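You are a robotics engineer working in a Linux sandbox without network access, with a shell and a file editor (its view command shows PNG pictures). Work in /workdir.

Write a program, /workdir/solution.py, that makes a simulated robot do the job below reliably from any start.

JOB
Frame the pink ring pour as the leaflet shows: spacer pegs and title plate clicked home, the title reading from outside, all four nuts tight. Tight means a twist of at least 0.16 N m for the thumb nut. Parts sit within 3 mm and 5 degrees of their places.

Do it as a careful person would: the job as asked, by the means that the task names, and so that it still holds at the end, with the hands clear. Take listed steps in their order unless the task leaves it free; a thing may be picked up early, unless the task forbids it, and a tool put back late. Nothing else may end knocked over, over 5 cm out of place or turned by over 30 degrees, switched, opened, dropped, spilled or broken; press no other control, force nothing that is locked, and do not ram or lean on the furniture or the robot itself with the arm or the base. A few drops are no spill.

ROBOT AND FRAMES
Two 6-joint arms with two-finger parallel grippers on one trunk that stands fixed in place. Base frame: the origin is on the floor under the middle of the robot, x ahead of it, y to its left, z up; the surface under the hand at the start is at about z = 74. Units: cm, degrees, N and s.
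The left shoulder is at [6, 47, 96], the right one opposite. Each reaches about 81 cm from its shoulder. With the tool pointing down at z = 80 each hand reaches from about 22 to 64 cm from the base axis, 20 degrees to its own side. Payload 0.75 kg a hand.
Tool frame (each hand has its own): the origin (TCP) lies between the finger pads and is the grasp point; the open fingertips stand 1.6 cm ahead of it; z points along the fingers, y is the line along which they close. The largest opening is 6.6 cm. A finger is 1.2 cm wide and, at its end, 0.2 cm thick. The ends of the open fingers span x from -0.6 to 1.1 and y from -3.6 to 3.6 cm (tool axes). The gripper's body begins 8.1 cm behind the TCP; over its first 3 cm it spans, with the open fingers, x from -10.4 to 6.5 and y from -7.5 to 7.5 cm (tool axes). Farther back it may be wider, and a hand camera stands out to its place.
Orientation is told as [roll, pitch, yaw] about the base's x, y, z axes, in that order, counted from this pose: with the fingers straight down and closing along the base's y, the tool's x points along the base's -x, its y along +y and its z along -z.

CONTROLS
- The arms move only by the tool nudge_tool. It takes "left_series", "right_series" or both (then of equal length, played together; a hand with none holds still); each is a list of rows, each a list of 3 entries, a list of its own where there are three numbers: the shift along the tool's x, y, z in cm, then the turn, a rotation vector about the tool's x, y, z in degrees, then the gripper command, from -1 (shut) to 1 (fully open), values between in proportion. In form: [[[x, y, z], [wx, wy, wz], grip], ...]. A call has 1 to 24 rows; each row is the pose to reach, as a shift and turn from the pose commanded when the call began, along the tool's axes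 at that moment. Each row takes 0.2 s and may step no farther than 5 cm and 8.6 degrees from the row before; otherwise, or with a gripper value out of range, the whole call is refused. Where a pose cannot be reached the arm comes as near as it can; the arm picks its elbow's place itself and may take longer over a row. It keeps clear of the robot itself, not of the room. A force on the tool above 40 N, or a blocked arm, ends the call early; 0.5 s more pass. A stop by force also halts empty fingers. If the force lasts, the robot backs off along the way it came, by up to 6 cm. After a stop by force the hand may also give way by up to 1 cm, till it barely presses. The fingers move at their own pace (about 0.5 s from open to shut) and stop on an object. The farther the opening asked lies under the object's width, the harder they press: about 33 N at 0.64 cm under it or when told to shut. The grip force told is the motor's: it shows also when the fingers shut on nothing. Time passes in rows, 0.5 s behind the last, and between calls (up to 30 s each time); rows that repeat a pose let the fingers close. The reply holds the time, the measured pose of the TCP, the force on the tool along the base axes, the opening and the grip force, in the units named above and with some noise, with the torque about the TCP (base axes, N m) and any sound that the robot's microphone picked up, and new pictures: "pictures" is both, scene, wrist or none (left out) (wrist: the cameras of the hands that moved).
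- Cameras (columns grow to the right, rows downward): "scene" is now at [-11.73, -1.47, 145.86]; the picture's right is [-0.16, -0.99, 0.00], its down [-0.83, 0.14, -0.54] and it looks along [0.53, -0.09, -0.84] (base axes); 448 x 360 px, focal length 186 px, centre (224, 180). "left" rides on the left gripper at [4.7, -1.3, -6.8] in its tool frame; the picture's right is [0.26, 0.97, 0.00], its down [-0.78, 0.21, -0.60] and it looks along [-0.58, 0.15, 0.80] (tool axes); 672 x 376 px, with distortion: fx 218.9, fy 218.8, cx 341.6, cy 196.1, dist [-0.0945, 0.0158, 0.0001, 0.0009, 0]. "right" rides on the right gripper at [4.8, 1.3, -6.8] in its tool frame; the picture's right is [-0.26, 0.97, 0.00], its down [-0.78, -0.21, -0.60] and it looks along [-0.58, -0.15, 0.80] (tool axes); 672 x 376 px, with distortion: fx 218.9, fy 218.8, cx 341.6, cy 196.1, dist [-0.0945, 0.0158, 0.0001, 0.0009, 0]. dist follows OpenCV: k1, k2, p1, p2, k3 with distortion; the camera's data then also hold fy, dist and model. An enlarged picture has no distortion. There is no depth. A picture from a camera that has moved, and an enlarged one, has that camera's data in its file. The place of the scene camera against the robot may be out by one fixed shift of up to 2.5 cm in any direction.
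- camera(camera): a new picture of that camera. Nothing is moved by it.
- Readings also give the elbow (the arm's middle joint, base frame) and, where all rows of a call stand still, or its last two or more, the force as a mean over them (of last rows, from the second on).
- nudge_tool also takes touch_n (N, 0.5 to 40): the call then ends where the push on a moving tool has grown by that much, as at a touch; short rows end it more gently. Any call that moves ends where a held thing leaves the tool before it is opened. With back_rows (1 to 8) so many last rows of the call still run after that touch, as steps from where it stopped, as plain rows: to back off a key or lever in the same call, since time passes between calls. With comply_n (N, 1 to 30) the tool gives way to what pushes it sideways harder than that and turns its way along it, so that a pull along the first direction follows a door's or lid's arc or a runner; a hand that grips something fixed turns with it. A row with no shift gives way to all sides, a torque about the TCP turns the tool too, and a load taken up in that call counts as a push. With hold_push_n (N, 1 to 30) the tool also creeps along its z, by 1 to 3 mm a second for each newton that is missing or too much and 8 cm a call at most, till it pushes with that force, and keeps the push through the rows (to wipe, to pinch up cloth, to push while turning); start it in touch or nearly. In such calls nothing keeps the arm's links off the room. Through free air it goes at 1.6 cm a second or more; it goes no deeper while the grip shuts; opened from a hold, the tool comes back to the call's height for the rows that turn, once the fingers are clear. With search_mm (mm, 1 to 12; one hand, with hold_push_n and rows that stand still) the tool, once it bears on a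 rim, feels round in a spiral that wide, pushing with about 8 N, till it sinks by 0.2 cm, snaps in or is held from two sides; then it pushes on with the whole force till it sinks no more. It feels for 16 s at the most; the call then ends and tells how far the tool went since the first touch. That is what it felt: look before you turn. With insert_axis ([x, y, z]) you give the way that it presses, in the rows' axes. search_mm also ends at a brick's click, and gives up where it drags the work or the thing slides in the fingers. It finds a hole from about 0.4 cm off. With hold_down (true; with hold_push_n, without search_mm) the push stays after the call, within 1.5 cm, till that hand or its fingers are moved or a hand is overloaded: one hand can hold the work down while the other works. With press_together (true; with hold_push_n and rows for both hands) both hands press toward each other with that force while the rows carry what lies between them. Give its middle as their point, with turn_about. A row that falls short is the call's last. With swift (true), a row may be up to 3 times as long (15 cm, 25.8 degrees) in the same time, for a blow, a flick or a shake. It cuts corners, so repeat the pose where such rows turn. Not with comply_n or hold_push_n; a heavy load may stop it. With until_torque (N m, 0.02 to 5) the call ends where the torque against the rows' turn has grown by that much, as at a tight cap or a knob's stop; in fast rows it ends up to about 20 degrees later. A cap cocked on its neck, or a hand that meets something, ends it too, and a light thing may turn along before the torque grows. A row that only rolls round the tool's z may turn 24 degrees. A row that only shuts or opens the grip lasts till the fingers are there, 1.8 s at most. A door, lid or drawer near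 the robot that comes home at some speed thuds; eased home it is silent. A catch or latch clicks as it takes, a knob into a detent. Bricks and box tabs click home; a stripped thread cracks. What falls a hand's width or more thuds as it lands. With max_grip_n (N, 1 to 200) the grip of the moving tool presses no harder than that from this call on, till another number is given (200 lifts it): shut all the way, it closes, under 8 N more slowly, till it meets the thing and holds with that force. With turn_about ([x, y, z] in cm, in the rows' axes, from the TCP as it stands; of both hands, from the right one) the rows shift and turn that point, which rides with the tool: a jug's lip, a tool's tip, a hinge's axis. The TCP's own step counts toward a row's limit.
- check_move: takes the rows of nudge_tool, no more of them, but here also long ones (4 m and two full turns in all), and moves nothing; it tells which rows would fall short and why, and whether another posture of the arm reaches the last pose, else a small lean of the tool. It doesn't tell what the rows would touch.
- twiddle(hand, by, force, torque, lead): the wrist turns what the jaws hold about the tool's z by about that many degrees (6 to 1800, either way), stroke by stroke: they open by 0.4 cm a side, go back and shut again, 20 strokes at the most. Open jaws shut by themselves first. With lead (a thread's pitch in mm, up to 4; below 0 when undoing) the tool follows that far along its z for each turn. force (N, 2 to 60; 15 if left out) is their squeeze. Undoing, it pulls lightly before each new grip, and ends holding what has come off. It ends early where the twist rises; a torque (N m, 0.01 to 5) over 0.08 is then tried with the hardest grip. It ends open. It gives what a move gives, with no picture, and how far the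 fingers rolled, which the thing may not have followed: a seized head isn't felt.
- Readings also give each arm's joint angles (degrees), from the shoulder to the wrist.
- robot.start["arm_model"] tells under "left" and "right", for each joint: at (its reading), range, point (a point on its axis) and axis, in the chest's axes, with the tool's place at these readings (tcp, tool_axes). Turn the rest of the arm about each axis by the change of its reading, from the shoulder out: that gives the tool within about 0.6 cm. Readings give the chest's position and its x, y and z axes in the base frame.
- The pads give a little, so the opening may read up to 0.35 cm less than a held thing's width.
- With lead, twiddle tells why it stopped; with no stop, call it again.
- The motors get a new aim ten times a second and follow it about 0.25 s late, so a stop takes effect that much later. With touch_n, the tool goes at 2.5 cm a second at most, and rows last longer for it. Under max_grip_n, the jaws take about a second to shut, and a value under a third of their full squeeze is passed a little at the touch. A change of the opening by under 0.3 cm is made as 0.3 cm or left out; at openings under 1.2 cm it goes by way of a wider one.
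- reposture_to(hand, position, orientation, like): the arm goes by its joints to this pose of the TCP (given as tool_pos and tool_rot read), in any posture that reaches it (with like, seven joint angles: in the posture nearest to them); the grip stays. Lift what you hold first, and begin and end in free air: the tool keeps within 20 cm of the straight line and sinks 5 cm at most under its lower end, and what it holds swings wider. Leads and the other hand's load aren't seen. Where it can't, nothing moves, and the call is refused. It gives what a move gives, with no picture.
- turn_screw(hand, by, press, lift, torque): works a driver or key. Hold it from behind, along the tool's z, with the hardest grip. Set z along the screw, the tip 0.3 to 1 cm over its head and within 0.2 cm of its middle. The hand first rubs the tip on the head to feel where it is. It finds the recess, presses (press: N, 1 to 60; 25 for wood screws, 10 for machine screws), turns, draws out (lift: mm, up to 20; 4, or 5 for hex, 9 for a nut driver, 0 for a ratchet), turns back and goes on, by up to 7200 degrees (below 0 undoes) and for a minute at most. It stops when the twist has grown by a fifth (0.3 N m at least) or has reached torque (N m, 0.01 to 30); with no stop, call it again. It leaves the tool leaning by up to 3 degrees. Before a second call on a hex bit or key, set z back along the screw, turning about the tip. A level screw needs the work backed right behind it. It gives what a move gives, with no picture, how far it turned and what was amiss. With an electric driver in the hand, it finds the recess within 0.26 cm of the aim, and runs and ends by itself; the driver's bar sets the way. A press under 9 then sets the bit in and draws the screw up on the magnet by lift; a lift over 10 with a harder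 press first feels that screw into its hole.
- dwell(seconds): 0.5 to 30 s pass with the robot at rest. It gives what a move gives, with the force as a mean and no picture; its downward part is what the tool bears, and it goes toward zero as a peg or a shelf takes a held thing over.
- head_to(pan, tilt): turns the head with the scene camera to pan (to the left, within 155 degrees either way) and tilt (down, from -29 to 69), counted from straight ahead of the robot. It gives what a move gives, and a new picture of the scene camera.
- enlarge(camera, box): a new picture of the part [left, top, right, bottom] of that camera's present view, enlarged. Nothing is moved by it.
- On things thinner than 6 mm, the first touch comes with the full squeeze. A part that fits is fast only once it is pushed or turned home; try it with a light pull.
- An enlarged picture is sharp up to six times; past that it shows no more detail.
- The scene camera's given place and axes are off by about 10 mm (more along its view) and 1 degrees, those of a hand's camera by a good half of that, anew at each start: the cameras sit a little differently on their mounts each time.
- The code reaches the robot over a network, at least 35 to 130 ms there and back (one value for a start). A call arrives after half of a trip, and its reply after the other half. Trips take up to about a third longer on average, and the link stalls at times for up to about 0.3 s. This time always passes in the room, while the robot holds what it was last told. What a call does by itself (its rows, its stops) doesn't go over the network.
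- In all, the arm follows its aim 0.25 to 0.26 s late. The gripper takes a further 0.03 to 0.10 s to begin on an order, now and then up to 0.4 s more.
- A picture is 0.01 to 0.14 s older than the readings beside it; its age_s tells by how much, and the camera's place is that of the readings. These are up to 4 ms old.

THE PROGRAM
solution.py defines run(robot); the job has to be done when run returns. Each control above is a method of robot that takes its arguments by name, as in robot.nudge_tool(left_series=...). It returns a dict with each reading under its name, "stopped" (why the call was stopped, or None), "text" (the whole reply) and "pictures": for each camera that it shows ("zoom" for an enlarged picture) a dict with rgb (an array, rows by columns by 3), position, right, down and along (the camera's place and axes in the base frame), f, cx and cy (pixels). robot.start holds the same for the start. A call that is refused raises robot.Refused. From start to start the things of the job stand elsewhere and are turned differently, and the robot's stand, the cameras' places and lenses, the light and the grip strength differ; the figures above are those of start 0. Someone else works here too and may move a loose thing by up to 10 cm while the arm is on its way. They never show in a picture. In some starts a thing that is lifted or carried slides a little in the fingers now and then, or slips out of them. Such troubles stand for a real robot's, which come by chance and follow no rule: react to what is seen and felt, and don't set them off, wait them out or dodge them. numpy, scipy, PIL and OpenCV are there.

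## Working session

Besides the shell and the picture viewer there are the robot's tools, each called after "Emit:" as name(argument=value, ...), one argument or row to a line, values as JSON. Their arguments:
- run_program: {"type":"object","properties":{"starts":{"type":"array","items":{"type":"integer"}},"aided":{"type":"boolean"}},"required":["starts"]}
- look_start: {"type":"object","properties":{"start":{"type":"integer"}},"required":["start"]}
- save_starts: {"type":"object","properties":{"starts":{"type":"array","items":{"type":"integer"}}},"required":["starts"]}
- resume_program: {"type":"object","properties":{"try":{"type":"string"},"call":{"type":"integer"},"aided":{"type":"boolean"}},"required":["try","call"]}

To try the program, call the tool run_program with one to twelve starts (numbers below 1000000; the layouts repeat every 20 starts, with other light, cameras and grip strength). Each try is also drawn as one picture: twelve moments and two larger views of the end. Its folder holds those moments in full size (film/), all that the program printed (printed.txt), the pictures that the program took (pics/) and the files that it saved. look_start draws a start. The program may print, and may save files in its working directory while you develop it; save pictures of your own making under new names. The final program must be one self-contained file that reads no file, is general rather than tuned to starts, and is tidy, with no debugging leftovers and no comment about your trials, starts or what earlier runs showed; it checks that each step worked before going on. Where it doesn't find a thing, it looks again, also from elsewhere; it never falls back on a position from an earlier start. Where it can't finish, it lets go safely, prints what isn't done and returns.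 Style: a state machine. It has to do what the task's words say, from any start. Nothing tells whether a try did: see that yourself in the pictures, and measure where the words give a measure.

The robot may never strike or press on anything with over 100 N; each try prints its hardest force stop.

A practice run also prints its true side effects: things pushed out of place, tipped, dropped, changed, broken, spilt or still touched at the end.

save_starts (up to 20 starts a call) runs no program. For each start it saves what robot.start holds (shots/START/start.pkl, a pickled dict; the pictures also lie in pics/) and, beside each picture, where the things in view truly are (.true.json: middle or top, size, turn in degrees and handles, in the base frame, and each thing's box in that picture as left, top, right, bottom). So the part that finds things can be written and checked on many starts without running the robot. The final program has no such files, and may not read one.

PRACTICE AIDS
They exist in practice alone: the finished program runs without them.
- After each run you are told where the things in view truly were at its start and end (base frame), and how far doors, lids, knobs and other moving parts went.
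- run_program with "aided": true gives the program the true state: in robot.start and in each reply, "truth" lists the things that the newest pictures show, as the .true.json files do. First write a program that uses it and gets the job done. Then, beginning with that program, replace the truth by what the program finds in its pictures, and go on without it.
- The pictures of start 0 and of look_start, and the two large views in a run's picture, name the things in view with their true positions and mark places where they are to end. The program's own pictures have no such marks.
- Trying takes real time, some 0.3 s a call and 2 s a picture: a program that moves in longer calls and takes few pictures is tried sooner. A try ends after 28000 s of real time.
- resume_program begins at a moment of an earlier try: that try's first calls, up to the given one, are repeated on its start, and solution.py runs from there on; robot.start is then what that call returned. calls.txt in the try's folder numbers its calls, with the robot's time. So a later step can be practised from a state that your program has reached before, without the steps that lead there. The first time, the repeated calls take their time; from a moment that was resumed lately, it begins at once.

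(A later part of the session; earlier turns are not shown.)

```bash
cd /workdir; cat src/e_survey.py src/f_finding.py src/g_bench.py
```

```text
# ---------------------------------------------------------------------------- finding the way around

TABLE_GUESS = 74.0


class Overview:
    """The head camera. Its true pose is taken from its view of the frame back."""

    def __init__(self, robot):
        self.robot, self.correction, self.wide = robot, np.eye(4), None

    def point(self, pan, tilt):
        self.wide = Picture(self.robot.head_to(pan=pan, tilt=tilt)["pictures"]["scene"])

    def look(self, T, low, high):
        """An enlarged picture of a level patch, given by its corners in the axes of T."""
        self.wide.camera = self.correction @ self.wide.told
        pixels = self.wide.pixels(apply(T, [(x, y, 0) for x in (low[0], high[0]) for y in (low[1], high[1])]))
        box = np.clip([pixels.min(0), pixels.max(0) + 1], 0, self.wide.rgb.shape[1::-1]).astype(int).ravel()
        picture = Picture(self.robot.enlarge(camera="scene", box=box.tolist())["pictures"]["zoom"])
        picture.camera = self.correction @ picture.told
        return picture

    def find_back(self):
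        """Look for a dark square on lighter ground. Gives the picture and the fit, or None."""
        z = TABLE_GUESS + 1.7
        grid = np.stack(np.meshgrid(np.arange(20.0, 80), np.arange(-45.0, 46), [z], indexing="ij"), -1)[:, :, 0]
        light = np.log(self.wide.colours(grid).mean(-1) + 5)
        contrast = (cv2.blur(light, (29, 29)) - cv2.blur(light, (21, 21)))[12:-12, 12:-12]
        middle = grid[12:-12, 12:-12][np.unravel_index(contrast.argmax(), contrast.shape)]
        picture = self.look(flat(*middle), (-18, -18), (20, 18))
        fit = best_back(picture, flat(*middle), 30, (0, -5, 5, -12, 12))
        return (picture, fit) if fit.quality > 0.7 else None


def best_back(picture, guess, reach, yaws):
    """Fit the bare frame back, freely in space, from a few first guesses."""
    best = None
    for yaw in yaws:
        start = slide_to_edges(picture, BACK, guess @ flat(0, 0, 0, yaw), reach, keep_level=False)
        fit = Fit([picture], BACK, start, (3, 3, 3, 5, 5, 5), (12, 8, 5, 3, 2, 2))
        if best is None or fit.quality > best.quality:
            best = fit
        if best.quality > 0.88:
            break
    return best


class Calibration:
    """Finds the joints' zero errors, the hand cameras' seats and the frame back's pose from pictures of it."""

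    VIEWS = 9
    SPREAD = np.array([3.0] * 6 + [0.5] * 3 + [0.6] * 3)
    NOISE = np.diag(np.array([0.06] * 3 + [0.15] * 3) ** 2)

    def __init__(self, arms, back):
        self.arms, self.views = arms, []
        self.first = np.r_[back[:2, 3], TABLE_GUESS + 1.7, yaw_of(back)]
        self.errors, self.back = np.zeros(28), flat(*self.first)

    def viewpoints(self, arm):
        """Reachable poses from which the hand sees the frame back, as unlike each other as they can be."""
        rng, centre, poses = np.random.default_rng(0), self.back[:3, 3], []
        outward = heading(centre - arm.shoulder)
        while len(poses) < 150:
            R = (lean(outward + rng.uniform(-50, 50), rng.choice([0, 0, 15, 30]))
                 @ rot_z(outward / 2 + rng.uniform(-80, 80)) @ TOOL_DOWN)
            sight = R @ [-0.4, 0, 0.92]
            T = pose(R, centre + [*rng.uniform(-6, 6, 2), 0] + sight / sight[2] * rng.uniform(11, 19))
            if arm.slack(T) > 8:
                poses.append(T)
        joints = np.array([arm.backward(T) for T in poses]) / [8, 15, 25, 20, 20, 50]
        chosen = [int(np.argmax([T[2, 3] - tilt_of(T @ pose(TOOL_DOWN)) for T in poses]))]
        while len(chosen) < self.VIEWS:
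            chosen.append(int(np.linalg.norm(joints[:, None] - joints[chosen], axis=2).min(1).argmax()))
        return [poses[i] for i in chosen[:1] + sorted(chosen[1:], key=lambda i: joints[i, 5])]

    def learn(self, arm):
        """Tells how many pictures could be used."""
        used = 0
        for goal in self.viewpoints(arm):
            arm.travel(goal, 0, rest=3)
            picture = arm.look()
            fit = best_back(picture, self.back, 64 if used == 0 else 30, (0, -4, 4, -8, 8))
            if fit.quality > 0.65 and fit.count > 80:
                weight = np.linalg.inv(np.linalg.cholesky(fit.spread + self.NOISE))
                self.views.append((arm, picture.joints, inverse(picture.camera) @ fit.pose, weight))
                self.solve()
                arm.goal, used = arm.tool(), used + 1
        return used

    def _take(self, errors):
        for arm, own in zip(self.arms, errors[:24].reshape(2, 12)):
            arm.offsets, arm.mount = own[:6].copy(), MOUNTS[arm.name] @ twist(own[6:])
        self.errors, self.back = errors, flat(*(self.first + errors[24:]))

    def _misses(self, errors):
        self._take(errors)
        misses = [weight @ twist_of(inverse(self.back) @ arm.forward(joints + arm.offsets) @ arm.mount @ seen)
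                  for arm, joints, seen, weight in self.views]
        return np.concatenate(misses + [errors / np.r_[self.SPREAD, self.SPREAD, 2, 2, 1, 2]])

    def solve(self):
        self._take(least_squares(self._misses, self.errors, loss="soft_l1", f_scale=2.5, max_nfev=12).x)


# ---------------------------------------------------------------------------- finding the parts

class Map:
    """Some pictures redrawn as a map of the work board, true for things at one height above it.

    `red`, `blue` and `light` are logarithmic, and counted from the board's own colour.
    """

    STEP = 0.2

    def __init__(self, pictures, board, height, others):
        xs, ys = np.arange(-23, 17, self.STEP), np.arange(-52, 52, self.STEP)
        local = np.stack(np.meshgrid(xs, ys, [height], indexing="ij"), -1)[:, :, 0]
        self.points, self.yaw, self.before_leaflet = apply(board, local), yaw_of(board), local[..., 0] < 15
        colour, nearest = np.ones(local.shape, np.float32), np.full(local.shape[:2], np.inf)
        for picture in pictures:
            off_centre = abs(picture.pixels(self.points) / picture.rgb.shape[1::-1] - 0.5).max(-1)
            better = picture.shows(self.points) & (off_centre < nearest)
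            better[better] = picture.unblocked(self.points[better], others, 0.3)
            colour[better], nearest[better] = picture.colours(self.points)[better], off_centre[better]
        self.seen, logs = nearest < np.inf, np.log(colour + 3)
        layers = np.stack([logs[..., 0] - logs[..., 1], logs[..., 2] - logs[..., 1], logs[..., 1]], -1)
        ground = layers[self.seen & (abs(local[..., 0] + 2) < 15) & (abs(local[..., 1]) < 37)]
        if len(ground) > 100:
            ground = ground[ground[:, 2] > np.percentile(ground[:, 2], 90) - 0.8]
            blueness = ground[:, 1] - ground[:, 0]
            layers -= np.median(ground[blueness >= np.percentile(blueness, 65)], 0)
        self.red, self.blue, self.light = np.moveaxis(layers, -1, 0)

    def like(self, red, blue, spread):
        return np.exp(-((self.red - red) ** 2 + (self.blue - blue) ** 2) / spread ** 2) * self.seen

    def brass(self):
        return np.clip(-self.blue - 1.5 * self.red, 0, 0.4) / 0.4 * (self.red > 0.12) * (self.light > -1) * self.seen

    def patches(self, field, length, width, least, rim=0.0, clear=0.8):
        """The poses of patches of this size that a field fills, best first. What lies round them counts against."""
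        span = np.arange(-length / 2 - 2, length / 2 + 2.1, self.STEP)
        xs, ys = np.meshgrid(span - span.mean(), span - span.mean(), indexing="ij")
        angles, scores = [0] if length == width else np.arange(-90, 90, 60 / length), []

        def off_axis(x, y, angle):
            along, across = np.tensordot(rot_z(-angle)[:2, :2], [x, y], 1)
            return np.hypot(np.maximum(abs(along) - (length - width) / 2, 0), across) - width / 2

        for angle in angles:
            off = off_axis(xs, ys, angle)
            inner, outer = off <= 0, abs(off - clear - 0.4) < 0.4
            kernel = inner / inner.sum() - rim * outer / outer.sum()
            scores.append(cv2.filter2D(field.astype(np.float32), -1, kernel, borderType=cv2.BORDER_CONSTANT))
        best, score, found = np.argmax(scores, 0), np.max(scores, 0), []
        while score.max() > least and len(found) < 8:
            place = np.unravel_index(score.argmax(), score.shape)
            point, yaw = self.points[place], angles[best[place]] + self.yaw
            found.append(flat(*point, yaw))
            x, y, _ = np.moveaxis(self.points - point, -1, 0)
            score[off_axis(x, y, yaw) < 0.7 * width] = 0
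        return found

    def small_things(self):
        """Pegs, nuts and the plate, each where it would be if it stood upright on the board."""
        brass = self.brass()
        nuts = self.patches((brass > 0.75) * 1.0, 1.8, 1.8, 0.42, 1.5)
        for T in nuts:
            brass[np.linalg.norm(self.points - T[:3, 3], axis=-1) < 1.7] = 0
        plates = [T @ flat(0, 0, 0, 90) for T in self.patches(np.minimum(brass / 0.45, 1), 5.4, 1.2, 0.25, 0.7)[:1]]
        white = self.like(0.1, -0.1, 0.075) * (self.light > -0.4)
        pegs = self.patches(white * self.before_leaflet, 2.2, 2.2, 0.4, 1.0)
        return [Thing(kind, shift(z=kind.rest - 1) @ T) for kind, found in ((PEGS, pegs), (NUTS, nuts), (PLATES, plates))
                for T in found]


def find_painting(pictures, board, others):
    chart = Map(pictures, board, 4.2, others)
    pink = (chart.red + 0.6 * chart.blue > 0.27) * chart.seen
    fits = []
    for T in chart.patches(pink, 15, 15, 0.3)[:1]:
        picture = facing(pictures, T)
        for yaw in (0, -8, 8, -18, 18, -30, 30):
            guess = slide_to_edges(picture, PAINTING, T @ flat(0, 0, -1.8, yaw), 24, others)
            fits.append(Fit([picture], PAINTING, guess, (2, 2, 0.1, 0.5, 0.5, 8), others=others))
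    best = max(fits, key=lambda fit: fit.quality, default=None)
    return [Thing(PAINTINGS, best.pose)] if best and best.quality > 0.45 else []


def find_rails(pictures, board, others):
    chart, rails = Map(pictures, board, RAIL_HEIGHT, others), []
    for T in chart.patches(chart.like(0.32, -0.48, 0.11), 19, 2.2, 0.45, 0.2, 1.4):
        picture, fits = facing(pictures, T), []
        for shape in (LOWER_RAIL, UPPER_RAIL):
            for along in (-1.5, 1.5):
                guess = slide_to_edges(picture, shape, T @ shift(along, 0, -RAIL_HEIGHT), 12, others)
                fits.append((Fit([picture], shape, guess, (2, 2, 0.15, 4, 0.5, 4), (6, 4, 3, 2), others), shape))
        fit, shape = max(fits, key=lambda pair: pair[0].quality)
        if fit.quality > 0.66 and all(abs(apply(inverse(rail.pose), fit.pose[:3, 3])[1]) > 2 for rail in rails):
            kind = UPPER_RAILS if shape is UPPER_RAIL else DRILLED_RAILS if is_drilled(picture, fit.pose) else LOWER_RAILS
            rails.append(Thing(kind, fit.pose))
    return rails


def is_drilled(picture, T):
    """Whether a rail has the plate's two dark holes in its top."""
    patch = np.stack(np.meshgrid(np.linspace(-0.7, 0.7, 15), np.linspace(-0.7, 0.7, 15), [RAIL_HEIGHT]), -1)[:, :, 0]
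    lights = [picture.colours(apply(T, patch + [x, 0, 0])).mean(-1) for x in (-1.8, 1.8)]
    return all(light.min() < 0.72 * np.median(light) for light in lights)


def facing(pictures, T):
    """The picture that has a place nearest its middle."""
    return min(pictures, key=lambda picture: abs(picture.pixels(T[:3, 3]) / picture.rgb.shape[1::-1] - 0.5).max())


def examine(thing, view, others):
    """Fit a thing to a hand's view of it: a wide picture and, for a small thing, an enlarged one."""
    kind, wide = thing.kind, view[0]
    scale = wide.focal[0] / np.linalg.norm(thing.pose[:3, 3] - wide.camera[:3, 3])
    upright = flat(*thing.pose[:3, 3], yaw_of(thing.pose))
    fits = []
    for guess in ([thing.pose] if tilt_of(thing.pose) > 2 else []) + [upright @ tilt for tilt in kind.tilts]:
        guess = slide_to_edges(wide, kind.shape, guess, int(1.6 * scale), others, keep_level=False)
        fits.append(Fit([wide], kind.shape, guess, kind.freedom, (6, 4, 3, 2, 2), others))
    fits = sorted(fits, key=lambda fit: -fit.quality)[:3]
    fits = [Fit(view[-1:], kind.shape, fit.pose, kind.freedom, (12, 8, 5, 3, 3), others) for fit in fits]
    return max(fits, key=lambda fit: fit.quality)


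# ---------------------------------------------------------------------------- what lies where

PIVOT, SWEEP = (1.4, 1.3), 15.6  # where on the board the frame can be turned, and the radius that this takes


def levelled(T, z):
    return flat(T[0, 3], T[1, 3], z, yaw_of(T))


class Bench:
    """What is known of the work board: the frame, which of its seats are filled, and the loose things."""

    def __init__(self, overview, back, seen_back):
        self.overview, self.back, self.home = overview, back, back
        self.filled, self.loose = [], []
        overview.correction = back @ inverse(seen_back)
        self.board = back @ shift(z=-BACK_HEIGHT)
        self._find_board()

    def _find_board(self):
        """Fit the board. Being wide, it also tells the head camera's slant better than the frame back does."""
        pictures, others = self._tiles(), [(BACK, self.back)]
        best = None
        for x, y in sorted(np.ndindex(9, 9), key=lambda step: np.hypot(step[0] - 4, step[1] - 4)):
            guess = self.board @ shift(2.5 * (x - 4), 2.5 * (y - 4))
            fit = Fit(pictures, BOARD + RACKS, guess, (3, 3, 1, 2, 2, 3), (16, 12, 8, 5, 3, 2), others)
            best = fit if best is None or fit.quality > best.quality else best
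            if best.quality > 0.6:
                break
        else:
            return
        offset = inverse(best.pose) @ self.back
        guess = best.pose @ levelled(offset, BACK_HEIGHT)
        guess = slide_to_edges(pictures[1], BACK, guess, 12)
        seen = Fit(pictures, BACK, guess, (2, 2, 0.01, 0.01, 0.01, 3)).pose
        self.board = levelled(self.back @ inverse(seen) @ best.pose, self.board[2, 3])
        self.overview.correction = self.back @ inverse(seen) @ self.overview.correction

    def _tiles(self):
        return [self.overview.look(self.board @ shift(z=1), (-21, y - 17), (17, y + 17)) for y in (-31, 0, 31)]

    def frame(self):
        """The shape of the frame as far as it is built."""
        parts = [SEATS[i] for i in self.filled]
        hidden = PAINTING_SEAT in parts
        return SLAB + STUDS + ([] if hidden else GROMMETS) + [
            solid.placed(seat.pose) for seat in parts if not (hidden and seat.kind is PEGS) for solid in seat.kind.shape]

    def open_seats(self, seats):
        return [seat for seat in seats if SEATS.index(seat) not in self.filled]

    def fill(self, seat):
        self.filled.append(SEATS.index(seat))

    def ground(self):
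        return [(BOARD + TABLE, self.board), (SLAB, self.back)]

    def obstacles(self, but=None):
        return ([(RACKS + BARS + LEAFLET, self.board), (self.frame()[len(SLAB):], self.back)]
                + [thing.solid() for thing in self.loose if thing is not but])

    def screens(self, but=None):
        """What may hide a thing from a camera."""
        return [(RACKS, self.board), (self.frame(), self.back)] + [
            thing.solid() for thing in self.loose if thing is not but and thing.kind.size > 10]

    def station(self, yaw):
        """The frame's pose on the spot where it can be turned."""
        return flat(*apply(self.board, (*PIVOT, BACK_HEIGHT)), yaw)

    def drawn_out(self, station, azimuth, farthest):
        """The frame's pose when it is drawn from a station in some direction, as far as there is room."""
        rim = np.array([(x, y, -0.7) for x in np.linspace(-11, 11, 23) for y in np.linspace(-11, 11, 23)
                        if max(abs(x), abs(y)) > 10.9])
        poses = [shift(*rot_z(azimuth) @ [way, 0, 0]) @ station for way in range(farthest + 1)]
        others = [(RACKS + BARS, self.board)] + [thing.solid() for thing in self.loose
                                                 if self.sweep_gap(thing.kind, thing.pose) > 0.1]
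        rims = np.array([apply(T, rim) for T in poses])
        blocked = (least_gap(rims, others) < 0.9) | (apply(inverse(self.board), rims)[..., 0].min(1) < BOARD[0].low[0])
        return poses[max(np.r_[blocked, True].argmax() - 1, 0)]

    def sweep_gap(self, kind, T):
        return np.hypot(*(apply(T, kind.footprint) - self.station(0)[:3, 3])[:, :2].T).min() - SWEEP

    def free_spots(self, thing):
        """Level places on the board for a thing, clear of the other things and of the turning frame."""
        kind = thing.kind
        yaws = (0,) if len(kind.turns) > 2 else range(0, 360 // len(kind.turns), 45)
        spots = [self.board @ flat(x, y, kind.rest, yaw)
                 for x in np.arange(-16.8, 9, 2.4) for y in np.arange(-35, 36, 1.5) for yaw in yaws]
        feet = np.array([apply(T, kind.footprint) for T in spots])
        inside = abs(apply(inverse(self.board), feet) - BOARD[0].middle)[..., :2] < BOARD[0].high[:2] - BOARD[0].middle[:2] - 0.3
        clear = least_gap(feet, self.obstacles(thing) + [(SLAB, self.back)]) > 1.3
        return [T for T, free in zip(spots, inside.all((1, 2)) & clear) if free and self.sweep_gap(kind, T) > 1]

    def track_frame(self, picture, others=(), reach=24, yaws=(0, -5, 5, -12, 12)):
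        """Find the frame again near where it was. Tells whether that worked."""
        shape, freedom = self.frame(), (1.5, 1.5, 0.1, 0.3, 0.3, 3)
        best = Fit([picture], shape, self.back, freedom, others=others)
        for yaw in yaws:
            if best.quality > 0.75:
                break
            guess = slide_to_edges(picture, shape, self.back @ flat(0, 0, 0, yaw), reach, others)
            best = max(best, Fit([picture], shape, guess, freedom, others=others), key=lambda fit: fit.quality)
        self.fit = best
        if best.quality > 0.55:
            self.back, self.seen_back = levelled(best.pose, self.home[2, 3]), best.pose
        return best.quality > 0.55

    def survey(self, pictures=None):
        """List the loose things, from the head camera's pictures or from others."""
        if pictures is None:
            pictures = self._tiles()
            if not (self.track_frame(pictures[1]) or self.track_frame(pictures[1], (), 120, range(-40, 41, 5))):
                raise Setback("the frame is not to be seen")
        self.loose = []
        built = [(self.frame()[len(SLAB):], self.back)]
        if self.open_seats([PAINTING_SEAT]):
            self.loose += find_painting(pictures, self.board, built)
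        if self.open_seats(LOWER_SEATS + UPPER_SEATS):
            self.loose += find_rails(pictures, self.board, self.screens())
        hiding = built + [thing.solid() for thing in self.loose]
        self.loose += Map(pictures, self.board, 1.0, hiding).small_things()
```

```bash
cd /workdir; cat src/h_hands.py src/i_turning.py src/j_job.py
```

```text
# ---------------------------------------------------------------------------- taking and setting down

CARRY_HEIGHT = 85.5


class Way:
    """How an arm takes a thing and where it brings it: tool poses, and the pose of the thing at the end."""

    def __init__(self, cost, arm, width, pick, target):
        self.cost, self.arm, self.width, self.pick, self.target = cost, arm, width, pick, target


class Hands:
    """The skills that all parts need: choosing a grip, taking a part, and bringing it over its place."""

    def __init__(self, arms, bench):
        self.arms, self.bench = arms, bench
        self.thing, self.held = None, None

    def costs(self, arm, tools, width, thing):
        """The cost of each of some tool poses: awkward joints, and fingers close to other things."""
        costs = np.array([arm.strain(T) for T in tools])
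        usable = np.flatnonzero(costs < np.inf)
        if len(usable):
            hand = np.r_[hand_points(width + thing.kind.spare), hand_points(width)[:12]]
            points = np.array([apply(tools[i], hand) for i in usable])
            gap = least_gap(points, self.bench.obstacles(thing), thing.kind.spare - 0.3)
            floor = least_gap(points, self.bench.ground(), 0.3)
            costs[usable] += np.where((gap < -0.15) | (floor < -0.05), np.inf, 12 * (thing.kind.spare - 0.3 - gap) ** 2 + 8 * (0.3 - floor))
        return costs

    def ways(self, arm, thing, place, holds=None):
        """The best way for this arm to bring a thing to a place (None: only to take it), if there is one."""
        kind, best = thing.kind, None
        for own_cost, width, hold in holds or kind.holds:
            if best and own_cost > best.cost:
                continue
            picks = [thing.pose @ spin @ hold for spin in kind.turns]
            costs = self.costs(arm, picks, width, thing)
            costs += [angle_between(arm.goal, T) / 200 for T in picks]
            cost, pick, target = own_cost + costs.min(), picks[costs.argmin()], None
            if place is not None and cost < (best.cost if best else np.inf):
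                costs = self.costs(arm, [place @ spin @ hold for spin in kind.turns], width, thing)
                cost, target = cost + costs.min(), place @ kind.turns[costs.argmin()] @ hold @ inverse(pick) @ thing.pose
            if cost < (best.cost if best else np.inf):
                best = Way(cost, arm, width, pick, target)
        return best

    def best_way(self, thing, place, holds=None):
        ways = [self.ways(arm, thing, place, holds) for arm in self.arms]
        return min(filter(None, ways), key=lambda way: way.cost, default=None)

    def clear_for(self, arm):
        for other in self.arms:
            if other is not arm:
                other.park()

    def view(self, arm, thing):
        wide = arm.look()
        if thing.kind.size > 10:
            return [wide]
        return [wide, arm.look_closer(wide, thing.pose[:3, 3], thing.kind.size + 1.5)]

    def inspect(self, arm, thing, goal):
        """Look at a thing from a tool pose, and correct its pose."""
        self.clear_for(arm)
        arm.travel(goal, CARRY_HEIGHT if distance(arm.goal, goal) > 6 else 0, rest=3)
        fit = examine(thing, self.view(arm, thing), self.bench.screens(thing))
        self.fit = fit
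        if fit.quality < 0.6:
            raise Setback(f"the {thing.kind.name} is not where it was seen")
        thing.pose = fit.pose

    def fetch(self, thing, place, holds=None):
        """Take a thing so that it can be brought to a place. Gives the way, or None if no hand can do both."""
        way = self.best_way(thing, place, holds)
        for looks in range(3):
            if way is None:
                break
            self.inspect(way.arm, thing, way.pick @ shift(z=-6))
            before, way = way, self.best_way(thing, place, holds)
            if way and way.arm is before.arm and (looks == 2 or angle_between(before.pick, way.pick) < 20):
                self.take(way, thing)
                return way
        return None

    def grasp(self, arm, goal, width, name):
        arm.move(goal @ shift(z=-1.7), 1.2, rest=2)
        if arm.line_up(goal, axis=-goal[:3, 2], tolerance=0.12, spin_tolerance=2) > 0.45:
            raise Setback(f"the fingers do not get down round the {name}")
        arm.open_to(0)
        if abs(arm.width - width + 0.12) > 0.3:
            raise Setback(f"the fingers missed the {name}")

    def take(self, way, thing):
        arm = way.arm
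        arm.set_opening(way.width + thing.kind.spare)
        self.grasp(arm, way.pick, way.width, thing.kind.name)
        self.thing, self.held = thing, inverse(arm.tool()) @ thing.pose
        self.bench.loose.remove(thing)
        arm.move(shift(z=2) @ way.pick, 1.0)

    def check_hold(self, arm):
        """See how the thing sits in the fingers. Gives the wide picture."""
        kind = self.thing.kind
        self.thing.pose = arm.tool() @ self.held
        views = self.view(arm, self.thing)
        fit = Fit(views[-1:], kind.shape, self.thing.pose, np.array(kind.freedom) / 3, (10, 6, 4, 3, 3))
        if fit.quality < 0.65:
            fit = max(fit, examine(self.thing, views, ()), key=lambda f: f.quality)
        self.fit = fit
        if fit.quality < 0.5:
            raise Setback(f"the {kind.name} is not to be seen in the fingers")
        self.thing.pose, self.held = fit.pose, inverse(views[-1].tool) @ fit.pose
        return views[0]

    def carry(self, arm, target, height):
        arm.travel(shift(z=height) @ target @ inverse(self.held), CARRY_HEIGHT, rest=3)
        return self.check_hold(arm)

    def hover(self, arm, target, height):
        """Carry the thing to above its target on the frame, and measure both afresh. Gives the target's true pose."""
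        local = inverse(self.bench.back) @ target
        if not self.bench.track_frame(self.carry(arm, target, height), [self.thing.solid()]):
            raise Setback("the frame is not where it was")
        return self.bench.seen_back @ local

    def height_over(self, arm, target):
        """How far the fingertips are above where they will be when the thing is at its target."""
        return apply(inverse(target) @ arm.tool(), TIP)[2] - apply(inverse(self.held), TIP)[2]

    def bring(self, arm, target, height, step=0.5, rest=2):
        """Move the held thing to a height over its target."""
        arm.move(target @ shift(z=height) @ inverse(self.held), step, rest)

    def line_up(self, arm, target, height, point=(0, 0, 0), spin_tolerance=1.5):
        """Ease the held thing down to a height over its target, with one point of it right over its place."""
        self.bring(arm, target, max(self.height_over(arm, target) - 0.35, height + 0.3))
        arm.line_up(target @ shift(z=height) @ inverse(self.held), apply(self.held, point), spin_tolerance=spin_tolerance)

    def slide_down(self, arm, target):
        """Slide the held thing down to its target, wiggling where it sticks. Tells whether it got there."""
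        height, wiggles = self.height_over(arm, target), 0
        while height > 0.15 and wiggles < 3:
            before = height
            self.bring(arm, target, max(height - 1.0, -0.45), 0.25)
            if self.height_over(arm, target) > max(before - 0.35, 0.15):
                arm.wiggle(0.25 + 0.1 * wiggles)
            height = self.height_over(arm, target)
            wiggles += height > before - 0.35
        return height <= 0.15

    def let_go(self, arm):
        arm.push(np.zeros(3), rest=0)
        arm.open_to(arm.width + self.thing.kind.spare + 0.1)
        self.thing = self.held = None
        arm.move(arm.goal @ shift(z=-5.5), 1.2, rest=3)

    def set_down(self, arm, target):
        thing = self.thing
        self.carry(arm, target, 1.2)
        self.line_up(arm, target, 0.2, spin_tolerance=5)
        self.bring(arm, target, -0.35, 0.25)
        self.let_go(arm)
        thing.pose = target
        self.bench.loose.append(thing)

    def best_spot(self, thing, place=None, holds=None):
        """Where to put a thing down so that it is out of the way, and easily brought to a place from there."""
        first = self.best_way(thing, None)
        if first is None:
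            return None, np.inf
        arms = [first.arm] + ([] if place is None else [min(self.arms, key=lambda arm: arm.stretch(place @ holding(UP)))])

        def bother(T):
            return sum(np.hypot(*(T[:3, 3] - arm.shoulder)[:2]) ** 4 for arm in arms) / 50 ** 4 + distance(T, thing.pose) / 40

        best = None, np.inf
        for spot in sorted(self.bench.free_spots(thing), key=bother)[:3 if len(thing.kind.turns) > 2 else 20]:
            ways = [self.best_way(thing, spot), self.best_way(Thing(thing.kind, spot), place, holds)]
            if all(ways) and max(way.cost for way in ways) < best[1]:
                best = spot, max(way.cost for way in ways)
        return best


# ---------------------------------------------------------------------------- turning the frame

class Turner:
    """The frame's far side is out of reach, so the frame is turned on the board by one of its mounted rails."""

    def __init__(self, hands):
        self.hands, self.bench = hands, hands.bench

    def seat_cost(self, seat, back, holds):
        """How awkward it is to fill a seat while the frame lies at `back`."""
        things, best = [thing for thing in self.bench.loose if thing.kind is seat.kind], np.inf
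        for arm in self.hands.arms:
            if arm.stretch(back @ seat.pose @ holding(UP)) < 6:
                at_hand = any(arm.stretch(flat(*thing.pose[:3, 3]) @ holding(UP)) < 3.5 for thing in things)
                tools = [(cost, back @ seat.pose @ spin @ hold) for cost, _, hold in holds for spin in seat.kind.turns]
                best = min(best, min(cost + arm.strain(T) + arm.stretch(T) for cost, T in tools)
                           + (0 if at_hand else 4 + seat.kind.size / 8))
        return best

    def plan(self, seats, holds):
        """The frame pose from which to fill the next of some seats, and that seat. A second one in reach counts too."""
        bench, options = self.bench, []
        stations = [bench.station(yaw_of(bench.home) + yaw) for yaw in range(0, 360, 15)]
        stations += [bench.drawn_out(T, *way) for T in stations for way in ((130, 8), (-130, 8), (-100, 14))]
        for back in [bench.back] + (stations + [bench.home] if self.handles() else []):
            costs = np.array([self.seat_cost(seat, back, holds) for seat in seats])
            swing = wrap(yaw_of(back) - yaw_of(bench.back))
            effort = 0 if back is bench.back else 2.5 + abs(swing) / 90 + 0.1 * (swing > 0) + distance(back, stations[0]) / 10
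            options.append((costs.min() + effort + np.minimum(np.sort(costs)[1:2], 4).sum() / 2, back, seats[costs.argmin()]))
        return min(options, key=lambda option: option[0])[1:]

    def handles(self):
        return [seat for seat in LOWER_SEATS + UPPER_SEATS if not self.bench.open_seats([seat])]

    def route(self, goal):
        """Poses of the frame, close together, from where it is to a goal."""
        start, poses = self.bench.back, []
        big_turn = angle_between(start, goal) > 10
        corners = [start] + ([self.bench.station(yaw_of(T)) for T in (start, goal)] if big_turn else []) + [goal]
        for a, b in zip(corners, corners[1:]):
            n = int(max(distance(a, b) / 0.7, angle_between(a, b) / 4)) + 1
            poses += [between(a, b, (i + 1) / n) for i in range(n)]
        return poses

    def in_the_way(self):
        return [thing for thing in self.bench.loose if self.bench.sweep_gap(thing.kind, thing.pose) < 0.1]

    def _best_grip(self, route):
        """The arm and its hold, in the frame's axes, that get farthest along a route, and how far that is."""
        bench, best = self.bench, (-np.inf, None, None, 0)
        for seat in self.handles():
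            if seat.kind is DRILLED_RAILS and not bench.open_seats([PLATE_SEAT]):
                holds = [hold for hold in seat.kind.holds if abs(apply(hold[2], TIP)[0]) > 4]
            else:
                holds = seat.kind.holds
            grips = [(cost, seat.pose @ spin @ hold) for cost, _, hold in holds for spin in seat.kind.turns]
            for arm in self.hands.arms:
                costs = self.hands.costs(arm, [bench.back @ grip for _, grip in grips], 2.4, Thing(seat.kind, None))
                for (own_cost, grip), cost in zip(grips, costs):
                    n = 0
                    while cost < np.inf and n < len(route) and arm.slack(route[n] @ grip) > 9:
                        n += 1
                    score = 0.6 * n + 4 * (n == len(route)) - cost - own_cost / 2
                    if n > 1 and score > best[0]:
                        best = score, arm, grip, n
        if best[1] is None:
            raise Setback("no hand can turn the frame")
        return best[1:]

    def _track(self, arm, yaws=(0, -5, 5, -12, 12)):
        if not self.bench.track_frame(arm.look(), yaws=yaws):
            raise Setback("the frame is not where it was")

    def drag(self, goal):
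        """Take the frame toward a goal, as far as one grip allows."""
        bench, route = self.bench, self.route(goal)
        arm, grip, count = self._best_grip(route)
        self.hands.clear_for(arm)
        arm.set_opening(2.4 + LOWER_RAILS.spare)
        arm.travel(bench.back @ grip @ shift(z=-4), CARRY_HEIGHT, rest=3)
        self._track(arm)
        self.hands.grasp(arm, bench.seen_back @ grip, 2.4, "rail")
        held = inverse(bench.back) @ arm.goal
        arm.follow([T @ held for T in route[:count]], rest=3)
        for nudges in range(3):
            bench.back = levelled(arm.tool() @ inverse(held), bench.home[2, 3])
            self._track(arm)
            pull = goal @ inverse(bench.back) @ arm.goal
            if count < len(route) or nudges == 2 or near(bench.back, goal, 0.6, 2.5) or arm.slack(pull) < 5:
                break
            arm.move(pull, 0.6, rest=3)
        arm.move(bench.back @ held, 0.6)
        arm.open_to(2.4 + LOWER_RAILS.spare)
        arm.move(arm.goal @ shift(z=-4), 0.8, rest=3)
        self._track(arm)


class Job:
    def __init__(self, robot):
        self.robot = robot
        self.arms = self.left, self.right = Arm(robot, "left"), Arm(robot, "right")
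        self.overview = Overview(robot)

    def prepare(self):
        for arm in self.arms:
            arm.resync()
            arm.park()
        self.overview.point(0, 50)
        picture, fit = self.overview.find_back()
        calibration = Calibration(self.arms, fit.pose)
        for arm in self.arms:
            calibration.learn(arm)
            arm.park()
        self.bench = Bench(self.overview, calibration.back, fit.pose)
        self.hands = Hands(self.arms, self.bench)
```

```bash
cd /workdir; cat src/dev.py x1.py; cat runs/030_start8/out.txt | tail -40; ls runs/030_start8
```

```text
# ======== development harness (not part of the final program)
import pickle, os, sys, time, traceback, json, glob
np.set_printoptions(precision=2, suppress=True, linewidth=200)
class Recorder:
    def __init__(s, robot):
        s._r = robot; s.start = robot.start; s.Refused = robot.Refused; s.log = []; s.n = 0; s.t = 0; s.truth = {}
        s._rec('start', {}, robot.start)
    def _rec(s, name, k, r):
        e = {a: v for a, v in r.items() if a != 'pictures'}
        e['pictures'] = {c: {a: v for a, v in p.items() if a != 'rgb'} for c, p in (r.get('pictures') or {}).items()}
        s.t = r.get('time_s', s.t); s.log.append((s.n, name, k, e))
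    def __getattr__(s, name):
        if name.startswith('_'): raise AttributeError(name)
        f = getattr(s._r, name)
        def g(**k):
            s.n += 1
            try: r = f(**k)
            except s.Refused as e:
                s.log.append((s.n, name, k, {'refused': str(e)})); raise
            s._rec(name, k, r)
            x = [l for l in r.get('text', '').split('\n') if l and not l.startswith(('left_', 'right_', 'chest', 'head pan', 'time_s', 'left joints', 'right joints', 'taken', 'truth', 'stops so far'))]
            if x and name not in ('camera', 'enlarge'): print('    #%d %.0fs %s: %s' % (s.n, s.t, name, ' | '.join(x)[:400]))
            return r
        return g
    def __reduce__(s): return (dict, ())
    def save(s): pickle.dump(s.log, open('log.pkl', 'wb'))
class Replay:
    class Refused(Exception): pass
    def __init__(s, folder):
        s.folder = folder; s.log = pickle.load(open(folder + '/log.pkl', 'rb')); s.i = 0; s.n = s.log[0][0]; s.t = 0
        have = sorted({int(os.path.basename(f).split('_')[0]) for f in glob.glob(folder + '/pics/*.png')} - {0}); want = [e[0] for e in s.log[1:] if e[3].get('pictures')]
        s.num = dict(zip(want[::-1], have[::-1])); s.start = s.get(0)
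    def get(s, i):
        n, name, k, e = s.log[i]
        if 'refused' in e: raise s.Refused(e['refused'])
        e = dict(e); s.t = e.get('time_s', s.t)
        fs = {c: '%s/pics/%03d_%s.png' % (s.folder, s.num.get(n, 0), c) for c in e['pictures']}
        e['pictures'] = {c: dict(p, rgb=np.ascontiguousarray(cv2.imread(fs[c])[..., ::-1])) for c, p in e['pictures'].items() if os.path.exists(fs[c])}
        return e
    def seek(s, n): s.i = [e[0] for e in s.log].index(n); s.n = n
    def __getattr__(s, name):
        if name.startswith('_'): raise AttributeError(name)
        def g(**k):
            s.i += 1; s.n += 1
            if s.i >= len(s.log) or s.log[s.i][1] != name: raise SystemExit('replay diverges at call %d: %s' % (s.n, name))
            return s.get(s.i)
        return g
    def __reduce__(s): return (dict, ())
    def save(s): pass
def overlay(fit, k=0, sc=1):
    o = fit.outlines[k]; a = sum(len(x.points) for x in fit.outlines[:k]); m = fit.matched[a:a + len(o.points)]
    im = cv2.resize(o.picture.rgb[..., ::-1].copy(), None, fx=sc, fy=sc, interpolation=cv2.INTER_CUBIC)
    for (u, v), g in zip(o.picture.pixels(apply(fit.pose, o.points)), m):
        cv2.circle(im, (int((u + .5) * sc * 16 - 8), int((v + .5) * sc * 16 - 8)), 14, (0, 255, 0) if g else (255, 0, 255), -1, cv2.LINE_AA, 4)
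    return im
def drawn(picture, items, sc=1):
    im = cv2.resize(picture.rgb[..., ::-1].copy(), None, fx=sc, fy=sc, interpolation=cv2.INTER_CUBIC)
    for shape, T in items:
        for u, v in Outline(picture, shape, T).pixels:
            cv2.circle(im, (int((u + .5) * sc * 16 - 8), int((v + .5) * sc * 16 - 8)), 14, (0, 255, 0), -1, cv2.LINE_AA, 4)
    return im
def sheet(ims, cols, path='/workdir/v/a.png', sc=1):
    H = max(i.shape[0] for i in ims); W = max(i.shape[1] for i in ims); rows = -(-len(ims) // cols)
    out = np.zeros((rows * H, cols * W, 3), np.uint8)
    for k, i in enumerate(ims): out[k // cols * H:k // cols * H + i.shape[0], k % cols * W:k % cols * W + i.shape[1]] = i
    cv2.imwrite(path, out if sc == 1 else cv2.resize(out, None, fx=sc, fy=sc, interpolation=cv2.INTER_AREA))
def P(T): return np.r_[T[:3, 3], yaw_of(T), tilt_of(T)]
def attach(job, r):
    job.robot = job.overview.robot = r
    for a in job.arms: a.robot = r
def checkpoint(job, tag=''):
    r = job.robot
    if isinstance(r, Recorder): pickle.dump((r.n, r.t, job), open('ck_%04d_%s.pkl' % (r.n, tag), 'wb')); r.save()
    print('== #%d %.0fs %s' % (r.n, r.t, tag))
def restore(r, folder, n):
    n, t, job = pickle.load(open(sorted(glob.glob('/workdir/runs/%s/ck_%04d_*.pkl' % (folder, n)))[-1], 'rb'))
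    attach(job, r)
    if isinstance(r, Recorder): r.n = n; r.log[0] = (n,) + r.log[0][1:]
    return job
def truths(name, start):
    return [t for t in json.load(open('/workdir/shots/%d/pics/000_scene.true.json' % (start % 20)))['things'] if t['name'] == name]
def this_start(): return int(os.getcwd().split('start')[-1].split('_')[0])
def harness(robot, main):
    r = Recorder(robot); keep = sys.stdout; sys.stdout = open('out.txt', 'w', buffering=1)
    try: main(r)
    except Exception: traceback.print_exc(file=sys.stdout); print('CRASH', traceback.format_exc()[-300:], file=keep)
    finally: r.save(); sys.stdout = keep
def revive(p): p.smooth = cv2.GaussianBlur(p.rgb.astype(np.float32), (0, 0), 0.7); return p
def shape_fit(views, fn, par, rounds=5, reaches=(10, 6, 4, 3), free=(.5, .5, .5, 5, 5, 5)):
    keys = list(par); par = dict(par)
    for k in range(rounds):
        H = np.eye(len(keys)); g = np.zeros(len(keys)); fits = []
        for v in views:
            fit = Fit([v[0]], fn(**par), v[1], free, reaches); v[1] = T = fit.pose; fits.append(fit)
            if not fit.outlines: continue
            o = fit.outlines[0]; eye = apply(inverse(T), v[0].camera[:3, 3]); r = o.misses(T); pts = o.points; J = []
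            for key in keys:
                Q = np.concatenate([p.edges(eye) for p in fn(**dict(par, **{key: par[key] + 1e-4}))])[:, :3]
                if len(Q) == len(o.kept): o.points = Q[o.kept]; J.append((o.misses(T) - r) / 1e-4); o.points = pts
                else: J.append(0 * r)
            J = np.stack(J, 1); J[abs(J) > 500] = 0; K = np.stack([(o.misses(T @ twist(e * 1e-3)) - r) / 1e-3 for e in np.eye(6)], 1)
            w = (o.weights / (1 + (r / (3 if k < rounds - 2 else 1.2)) ** 2) ** 2)[:, None]; M = np.linalg.inv(K.T @ (K * w) + np.diag(1 / np.array(free) ** 2)); C = J.T @ (K * w)
            H += J.T @ (J * w) - C @ M @ C.T; g += J.T @ (w[:, 0] * r) - C @ M @ (K.T @ (w[:, 0] * r))
        for key, x in zip(keys, np.clip(-np.linalg.solve(H, g), -.1, .1)): par[key] += x
    print({k: round(float(v), 3) for k, v in par.items()}, np.array([f.quality for f in fits]))
    return par, fits
def keep(name, im):
    cv2.imwrite(name + '.jpg', im)
def say(a, tag=''):
    T = a.tool(); print('  %-10s #%d tip %s miss %s rot %s F %s w %.2f' % (tag, a.robot.n, apply(T, TIP), apply(T, TIP) - apply(a.goal, TIP), turn_of(T @ inverse(a.goal)), a.force, a.width))

KINDS={k.name:k for k in (PEGS,NUTS,PLATES,DRILLED_RAILS,LOWER_RAILS,UPPER_RAILS,PAINTINGS)}
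def kind_named(n): return KINDS[n]
Kind.__reduce__=lambda k:(kind_named,(k.name,))
Picture.__getstate__=lambda p:{k:v for k,v in p.__dict__.items() if k!='smooth'}
def _set(p,d): p.__dict__.update(d); revive(p)
Picture.__setstate__=_set
def rail(job,seat,tag):
    b,h=job.bench,job.hands
    thing=min([t for t in b.loose if t.kind is seat.kind],key=lambda t:-t.pose[1,3])
    way=h.fetch(thing,b.back@seat.pose); a=way.arm; print('way',way.cost,a.name,twist_of(inverse(thing.pose)@way.pick@shift(*TIP)),h.fit.quality); say(a,'taken')
    low=seat.kind.shape[1].low[2]; top=STUD_TOP-low; local=inverse(b.back)@way.target
    def ends(S,T): return (apply(inverse(S)@T,[(-9.8,0,low),(9.8,0,low)])-[(-9.8,0,low),(9.8,0,low)]).ravel()
    for k in range(3):
        h0=h.held; S=h.hover(a,b.back@local,top+1.3); print('inhand',twist_of(inverse(h0)@h.held),h.fit.quality,b.fit.quality,'frame',twist_of(inverse(b.back)@b.seen_back))
        old=Arm.send
        def send(a,aims,**k): old(a,aims,**k); print('  n',len(aims),ends(S,a.tool()@h.held),a.force)
        Arm.send=send
        h.line_up(a,S,top+.25,(0,0,low),0.25)
        o=job.overview.look(b.back,(-13,-13),(16,13)); o.blockers=[(hand_solids(a.width),a.tool())]
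        f=Fit([o],thing.kind.shape,a.tool()@h.held,(1,1,.1,1,1,3),(12,8,5,3,2)); g=Fit([o],b.frame(),b.back,(1,1,.05,.3,.3,2),others=[(thing.kind.shape,f.pose)])
        print('   head',ends(g.pose@local,f.pose),f.quality,g.quality)
        h.bring(a,S,top-.8,.2)
        ok=h.height_over(a,S)<top-.35 and h.slide_down(a,S); print(ok)
        Arm.send=old
        if ok: break
    h.let_go(a); b.fill(seat)
    w=a.look(); f=Fit([w],thing.kind.shape,S,(.3,.3,.3,3,3,3)); print('seated',ends(S,f.pose),f.quality)
    checkpoint(job,tag)
def main(robot):
    job=restore(robot,'028_start8',326); b,h=job.bench,job.hands; tu=Turner(h)
    for t in b.loose:
        if t.kind is PLATES: t.pose=t.pose@flat(0,0,0,90)
    for i,group in enumerate((LOWER_SEATS,UPPER_SEATS,UPPER_SEATS)):
        seats=b.open_seats(group); back,seat=tu.plan(seats,seats[0].kind.holds); print(P(back),[t.kind.name for t in tu.in_the_way()])
        while not near(b.back,back,1.2,6): tu.drag(back); print(P(b.back))
        rail(job,seat,'r%d'%(i+2))
    NUT_HOLDS=[(0,2.0,NUTS.holds[4][2])]
    back,seat=tu.plan(NUT_SEATS,NUT_HOLDS); print(P(back),P(back@seat.pose),tu.in_the_way())
    while not near(b.back,back,1.2,6): tu.drag(back); print(P(b.back))
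    things=[t for t in b.loose if t.kind is NUTS]
    thing=min(things,key=lambda t:getattr(h.best_way(t,b.back@seat.pose,NUT_HOLDS),'cost',99))
    way=h.fetch(thing,b.back@seat.pose,NUT_HOLDS); a=way.arm; print(way.cost,P(thing.pose),h.fit.quality); keep('a',overlay(h.fit))
    S=h.hover(a,way.target,2.2); print('in hand',h.held[:3,3],tilt_of(h.held),h.fit.quality,b.fit.quality); keep('b',overlay(h.fit)); keep('c',overlay(b.fit))
    job.S=S; job.seat=SEATS.index(seat); job.a=a
    checkpoint(job,'nuthover')
    h.line_up(a,S,1.25,(0,0,-1.2)); print(twist_of(inverse(S)@a.tool()@h.held))
    h.bring(a,S,0.3,0.2); print(twist_of(inverse(S)@a.tool()@h.held),a.force)
    w=h.view(a,Thing(NUTS,a.tool()@h.held)); keep('d',w[1].rgb[...,::-1])
    checkpoint(job,'nuton')
    for k in range(4):
        r=a.call('twiddle',hand=a.name,by=1800,lead=1.0,torque=0.22); print(twist_of(inverse(S)@a.tool()@h.held),a.force,a.joints)
        keep('e%d'%k,h.view(a,Thing(NUTS,S))[1].rgb[...,::-1])
        if 'twist' in r['text']: break
  n 3 [ 0.08 -0.01  3.44  0.08  0.02  3.4 ] [-0.5 -0.1  0.9]
  n 3 [ 0.14  0.03  3.1   0.14 -0.    3.17] [2.1 1.8 3.6]
  n 3 [ 0.11  0.07  3.03  0.11 -0.03  3.03] [1.3 0.4 3.7]
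  n 3 [ 0.04 -0.06  2.62  0.04 -0.09  2.51] [0.7 0.1 2.9]
  n 3 [ 0.04 -0.04  2.61  0.04 -0.1   2.5 ] [ 0.5 -0.3  3.1]
  n 3 [ 0.04 -0.01  2.59  0.04 -0.07  2.41] [0.6 0.  2.2]
   head [-0.33 -0.15  2.56 -0.33  0.03  2.26] 0.5424836601307189 0.8839712918660287
  n 7 [0.05 0.04 2.32 0.05 0.02 2.14] [-1.6 -2.   9.3]
False
inhand [-0.    0.03  0.01 -0.24  0.47  0.48] 0.9830508474576272 0.8633540372670807 frame [ 0.    0.   -0.09  0.02 -0.07  0.  ]
  n 3 [ 0.26  0.07  3.3   0.26 -0.    3.37] [-0.6 -0.4  2.8]
  n 3 [ 0.06  0.04  2.93  0.06 -0.03  2.9 ] [0.1 0.1 1. ]
  n 3 [ 0.01  0.04  2.67  0.01 -0.03  2.57] [1.7 0.2 0.9]
   head [ 0.13  0.07  2.76  0.12 -0.24  2.41] 0.3716216216216216 0.8317191283292978
  n 8 [0.02 0.02 1.8  0.02 0.07 1.69] [-0.7 -0.7  3.4]
  n 6 [0.08 0.07 1.32 0.08 0.13 1.24] [-0.7 -1.9  7.4]
  n 4 [0.1  0.08 1.31 0.1  0.17 1.23] [-3.2 -5.1 13.1]
  n 18 [0.13 0.06 1.26 0.13 0.19 1.28] [-1.4 -3.9 15.3]
  n 3 [0.14 0.06 1.26 0.14 0.19 1.28] [-1.7 -4.1 15.8]
  n 18 [0.15 0.05 1.2  0.15 0.26 1.3 ] [ 0.4 -2.1 14.1]
  n 3 [0.16 0.05 1.2  0.16 0.26 1.3 ] [ 0.6 -2.  14.5]
  n 18 [0.19 0.04 1.14 0.19 0.28 1.23] [-1.8 -4.1 13.5]
False
seated [-0.03 -0.09  0.77 -0.03 -0.39  0.4 ] 0.6938775510204082
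== #447 650s r4
[ 43.83  -0.11  75.65 179.9    0.  ] [ 34.01  -9.89  79.65 179.9    0.  ] []
3.6649639541572427 [ 39.79 -35.58  75.23  -3.96  17.1 ] 0.9473684210526315
in hand [ 0.21 -0.06  0.9 ] 177.5952776336327 0.7959183673469388 0.7272727272727273
== #463 675s nuthover
[ 0.03 -0.03  1.15 -0.26 -0.19 -0.08]
[ 0.04 -0.1   0.44 -0.26 -0.1   0.04] [ 0.2 -1.3  6.5]
== #469 681s nuton
    #470 744s twiddle: fingers rolled: 161.0 | strokes: 3 | stopped: the grip shut on nothing
[   0.39   -0.09   -0.5    -5.13    4.93 -179.28] [-1.6 -0.6  4.1] [ 53.67  35.12  88.92   0.44  57.3  174.03]
    #473 746s twiddle: fingers rolled: 0.0 | strokes: 0 | stopped: the jaws are shut, and hold nothing
[   0.35   -0.09   -0.46   -4.33    4.94 -179.21] [-5.3 -4.8  1.9] [ 53.39  35.13  88.82   1.02  57.46 173.35]
    #476 806s twiddle: fingers rolled: 161.0 | strokes: 3
[  0.15  -0.33  -0.45   2.75  -6.37 179.2 ] [-1.4 -1.9  0.5] [ 52.79  36.13  86.91   2.07  59.35 173.53]
    #479 874s twiddle: fingers rolled: 160.0 | strokes: 2 | stopped: the grip shut on nothing
[-0.2   0.32 -2.03  2.75 -2.73 -6.76] [ 0.3 -1.4  4. ] [52.35 37.91 87.24  2.26 57.77 -1.05]
a.jpg
b.jpg
c.jpg
calls.txt
ck_0351_r2.pkl
ck_0374_r3.pkl
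ck_0447_r4.pkl
ck_0463_nuthover.pkl
ck_0469_nuton.pkl
d.jpg
e0.jpg
e1.jpg
e2.jpg
e3.jpg
film
film.png
log.pkl
out.txt
pics
printed.txt
solution.py
```

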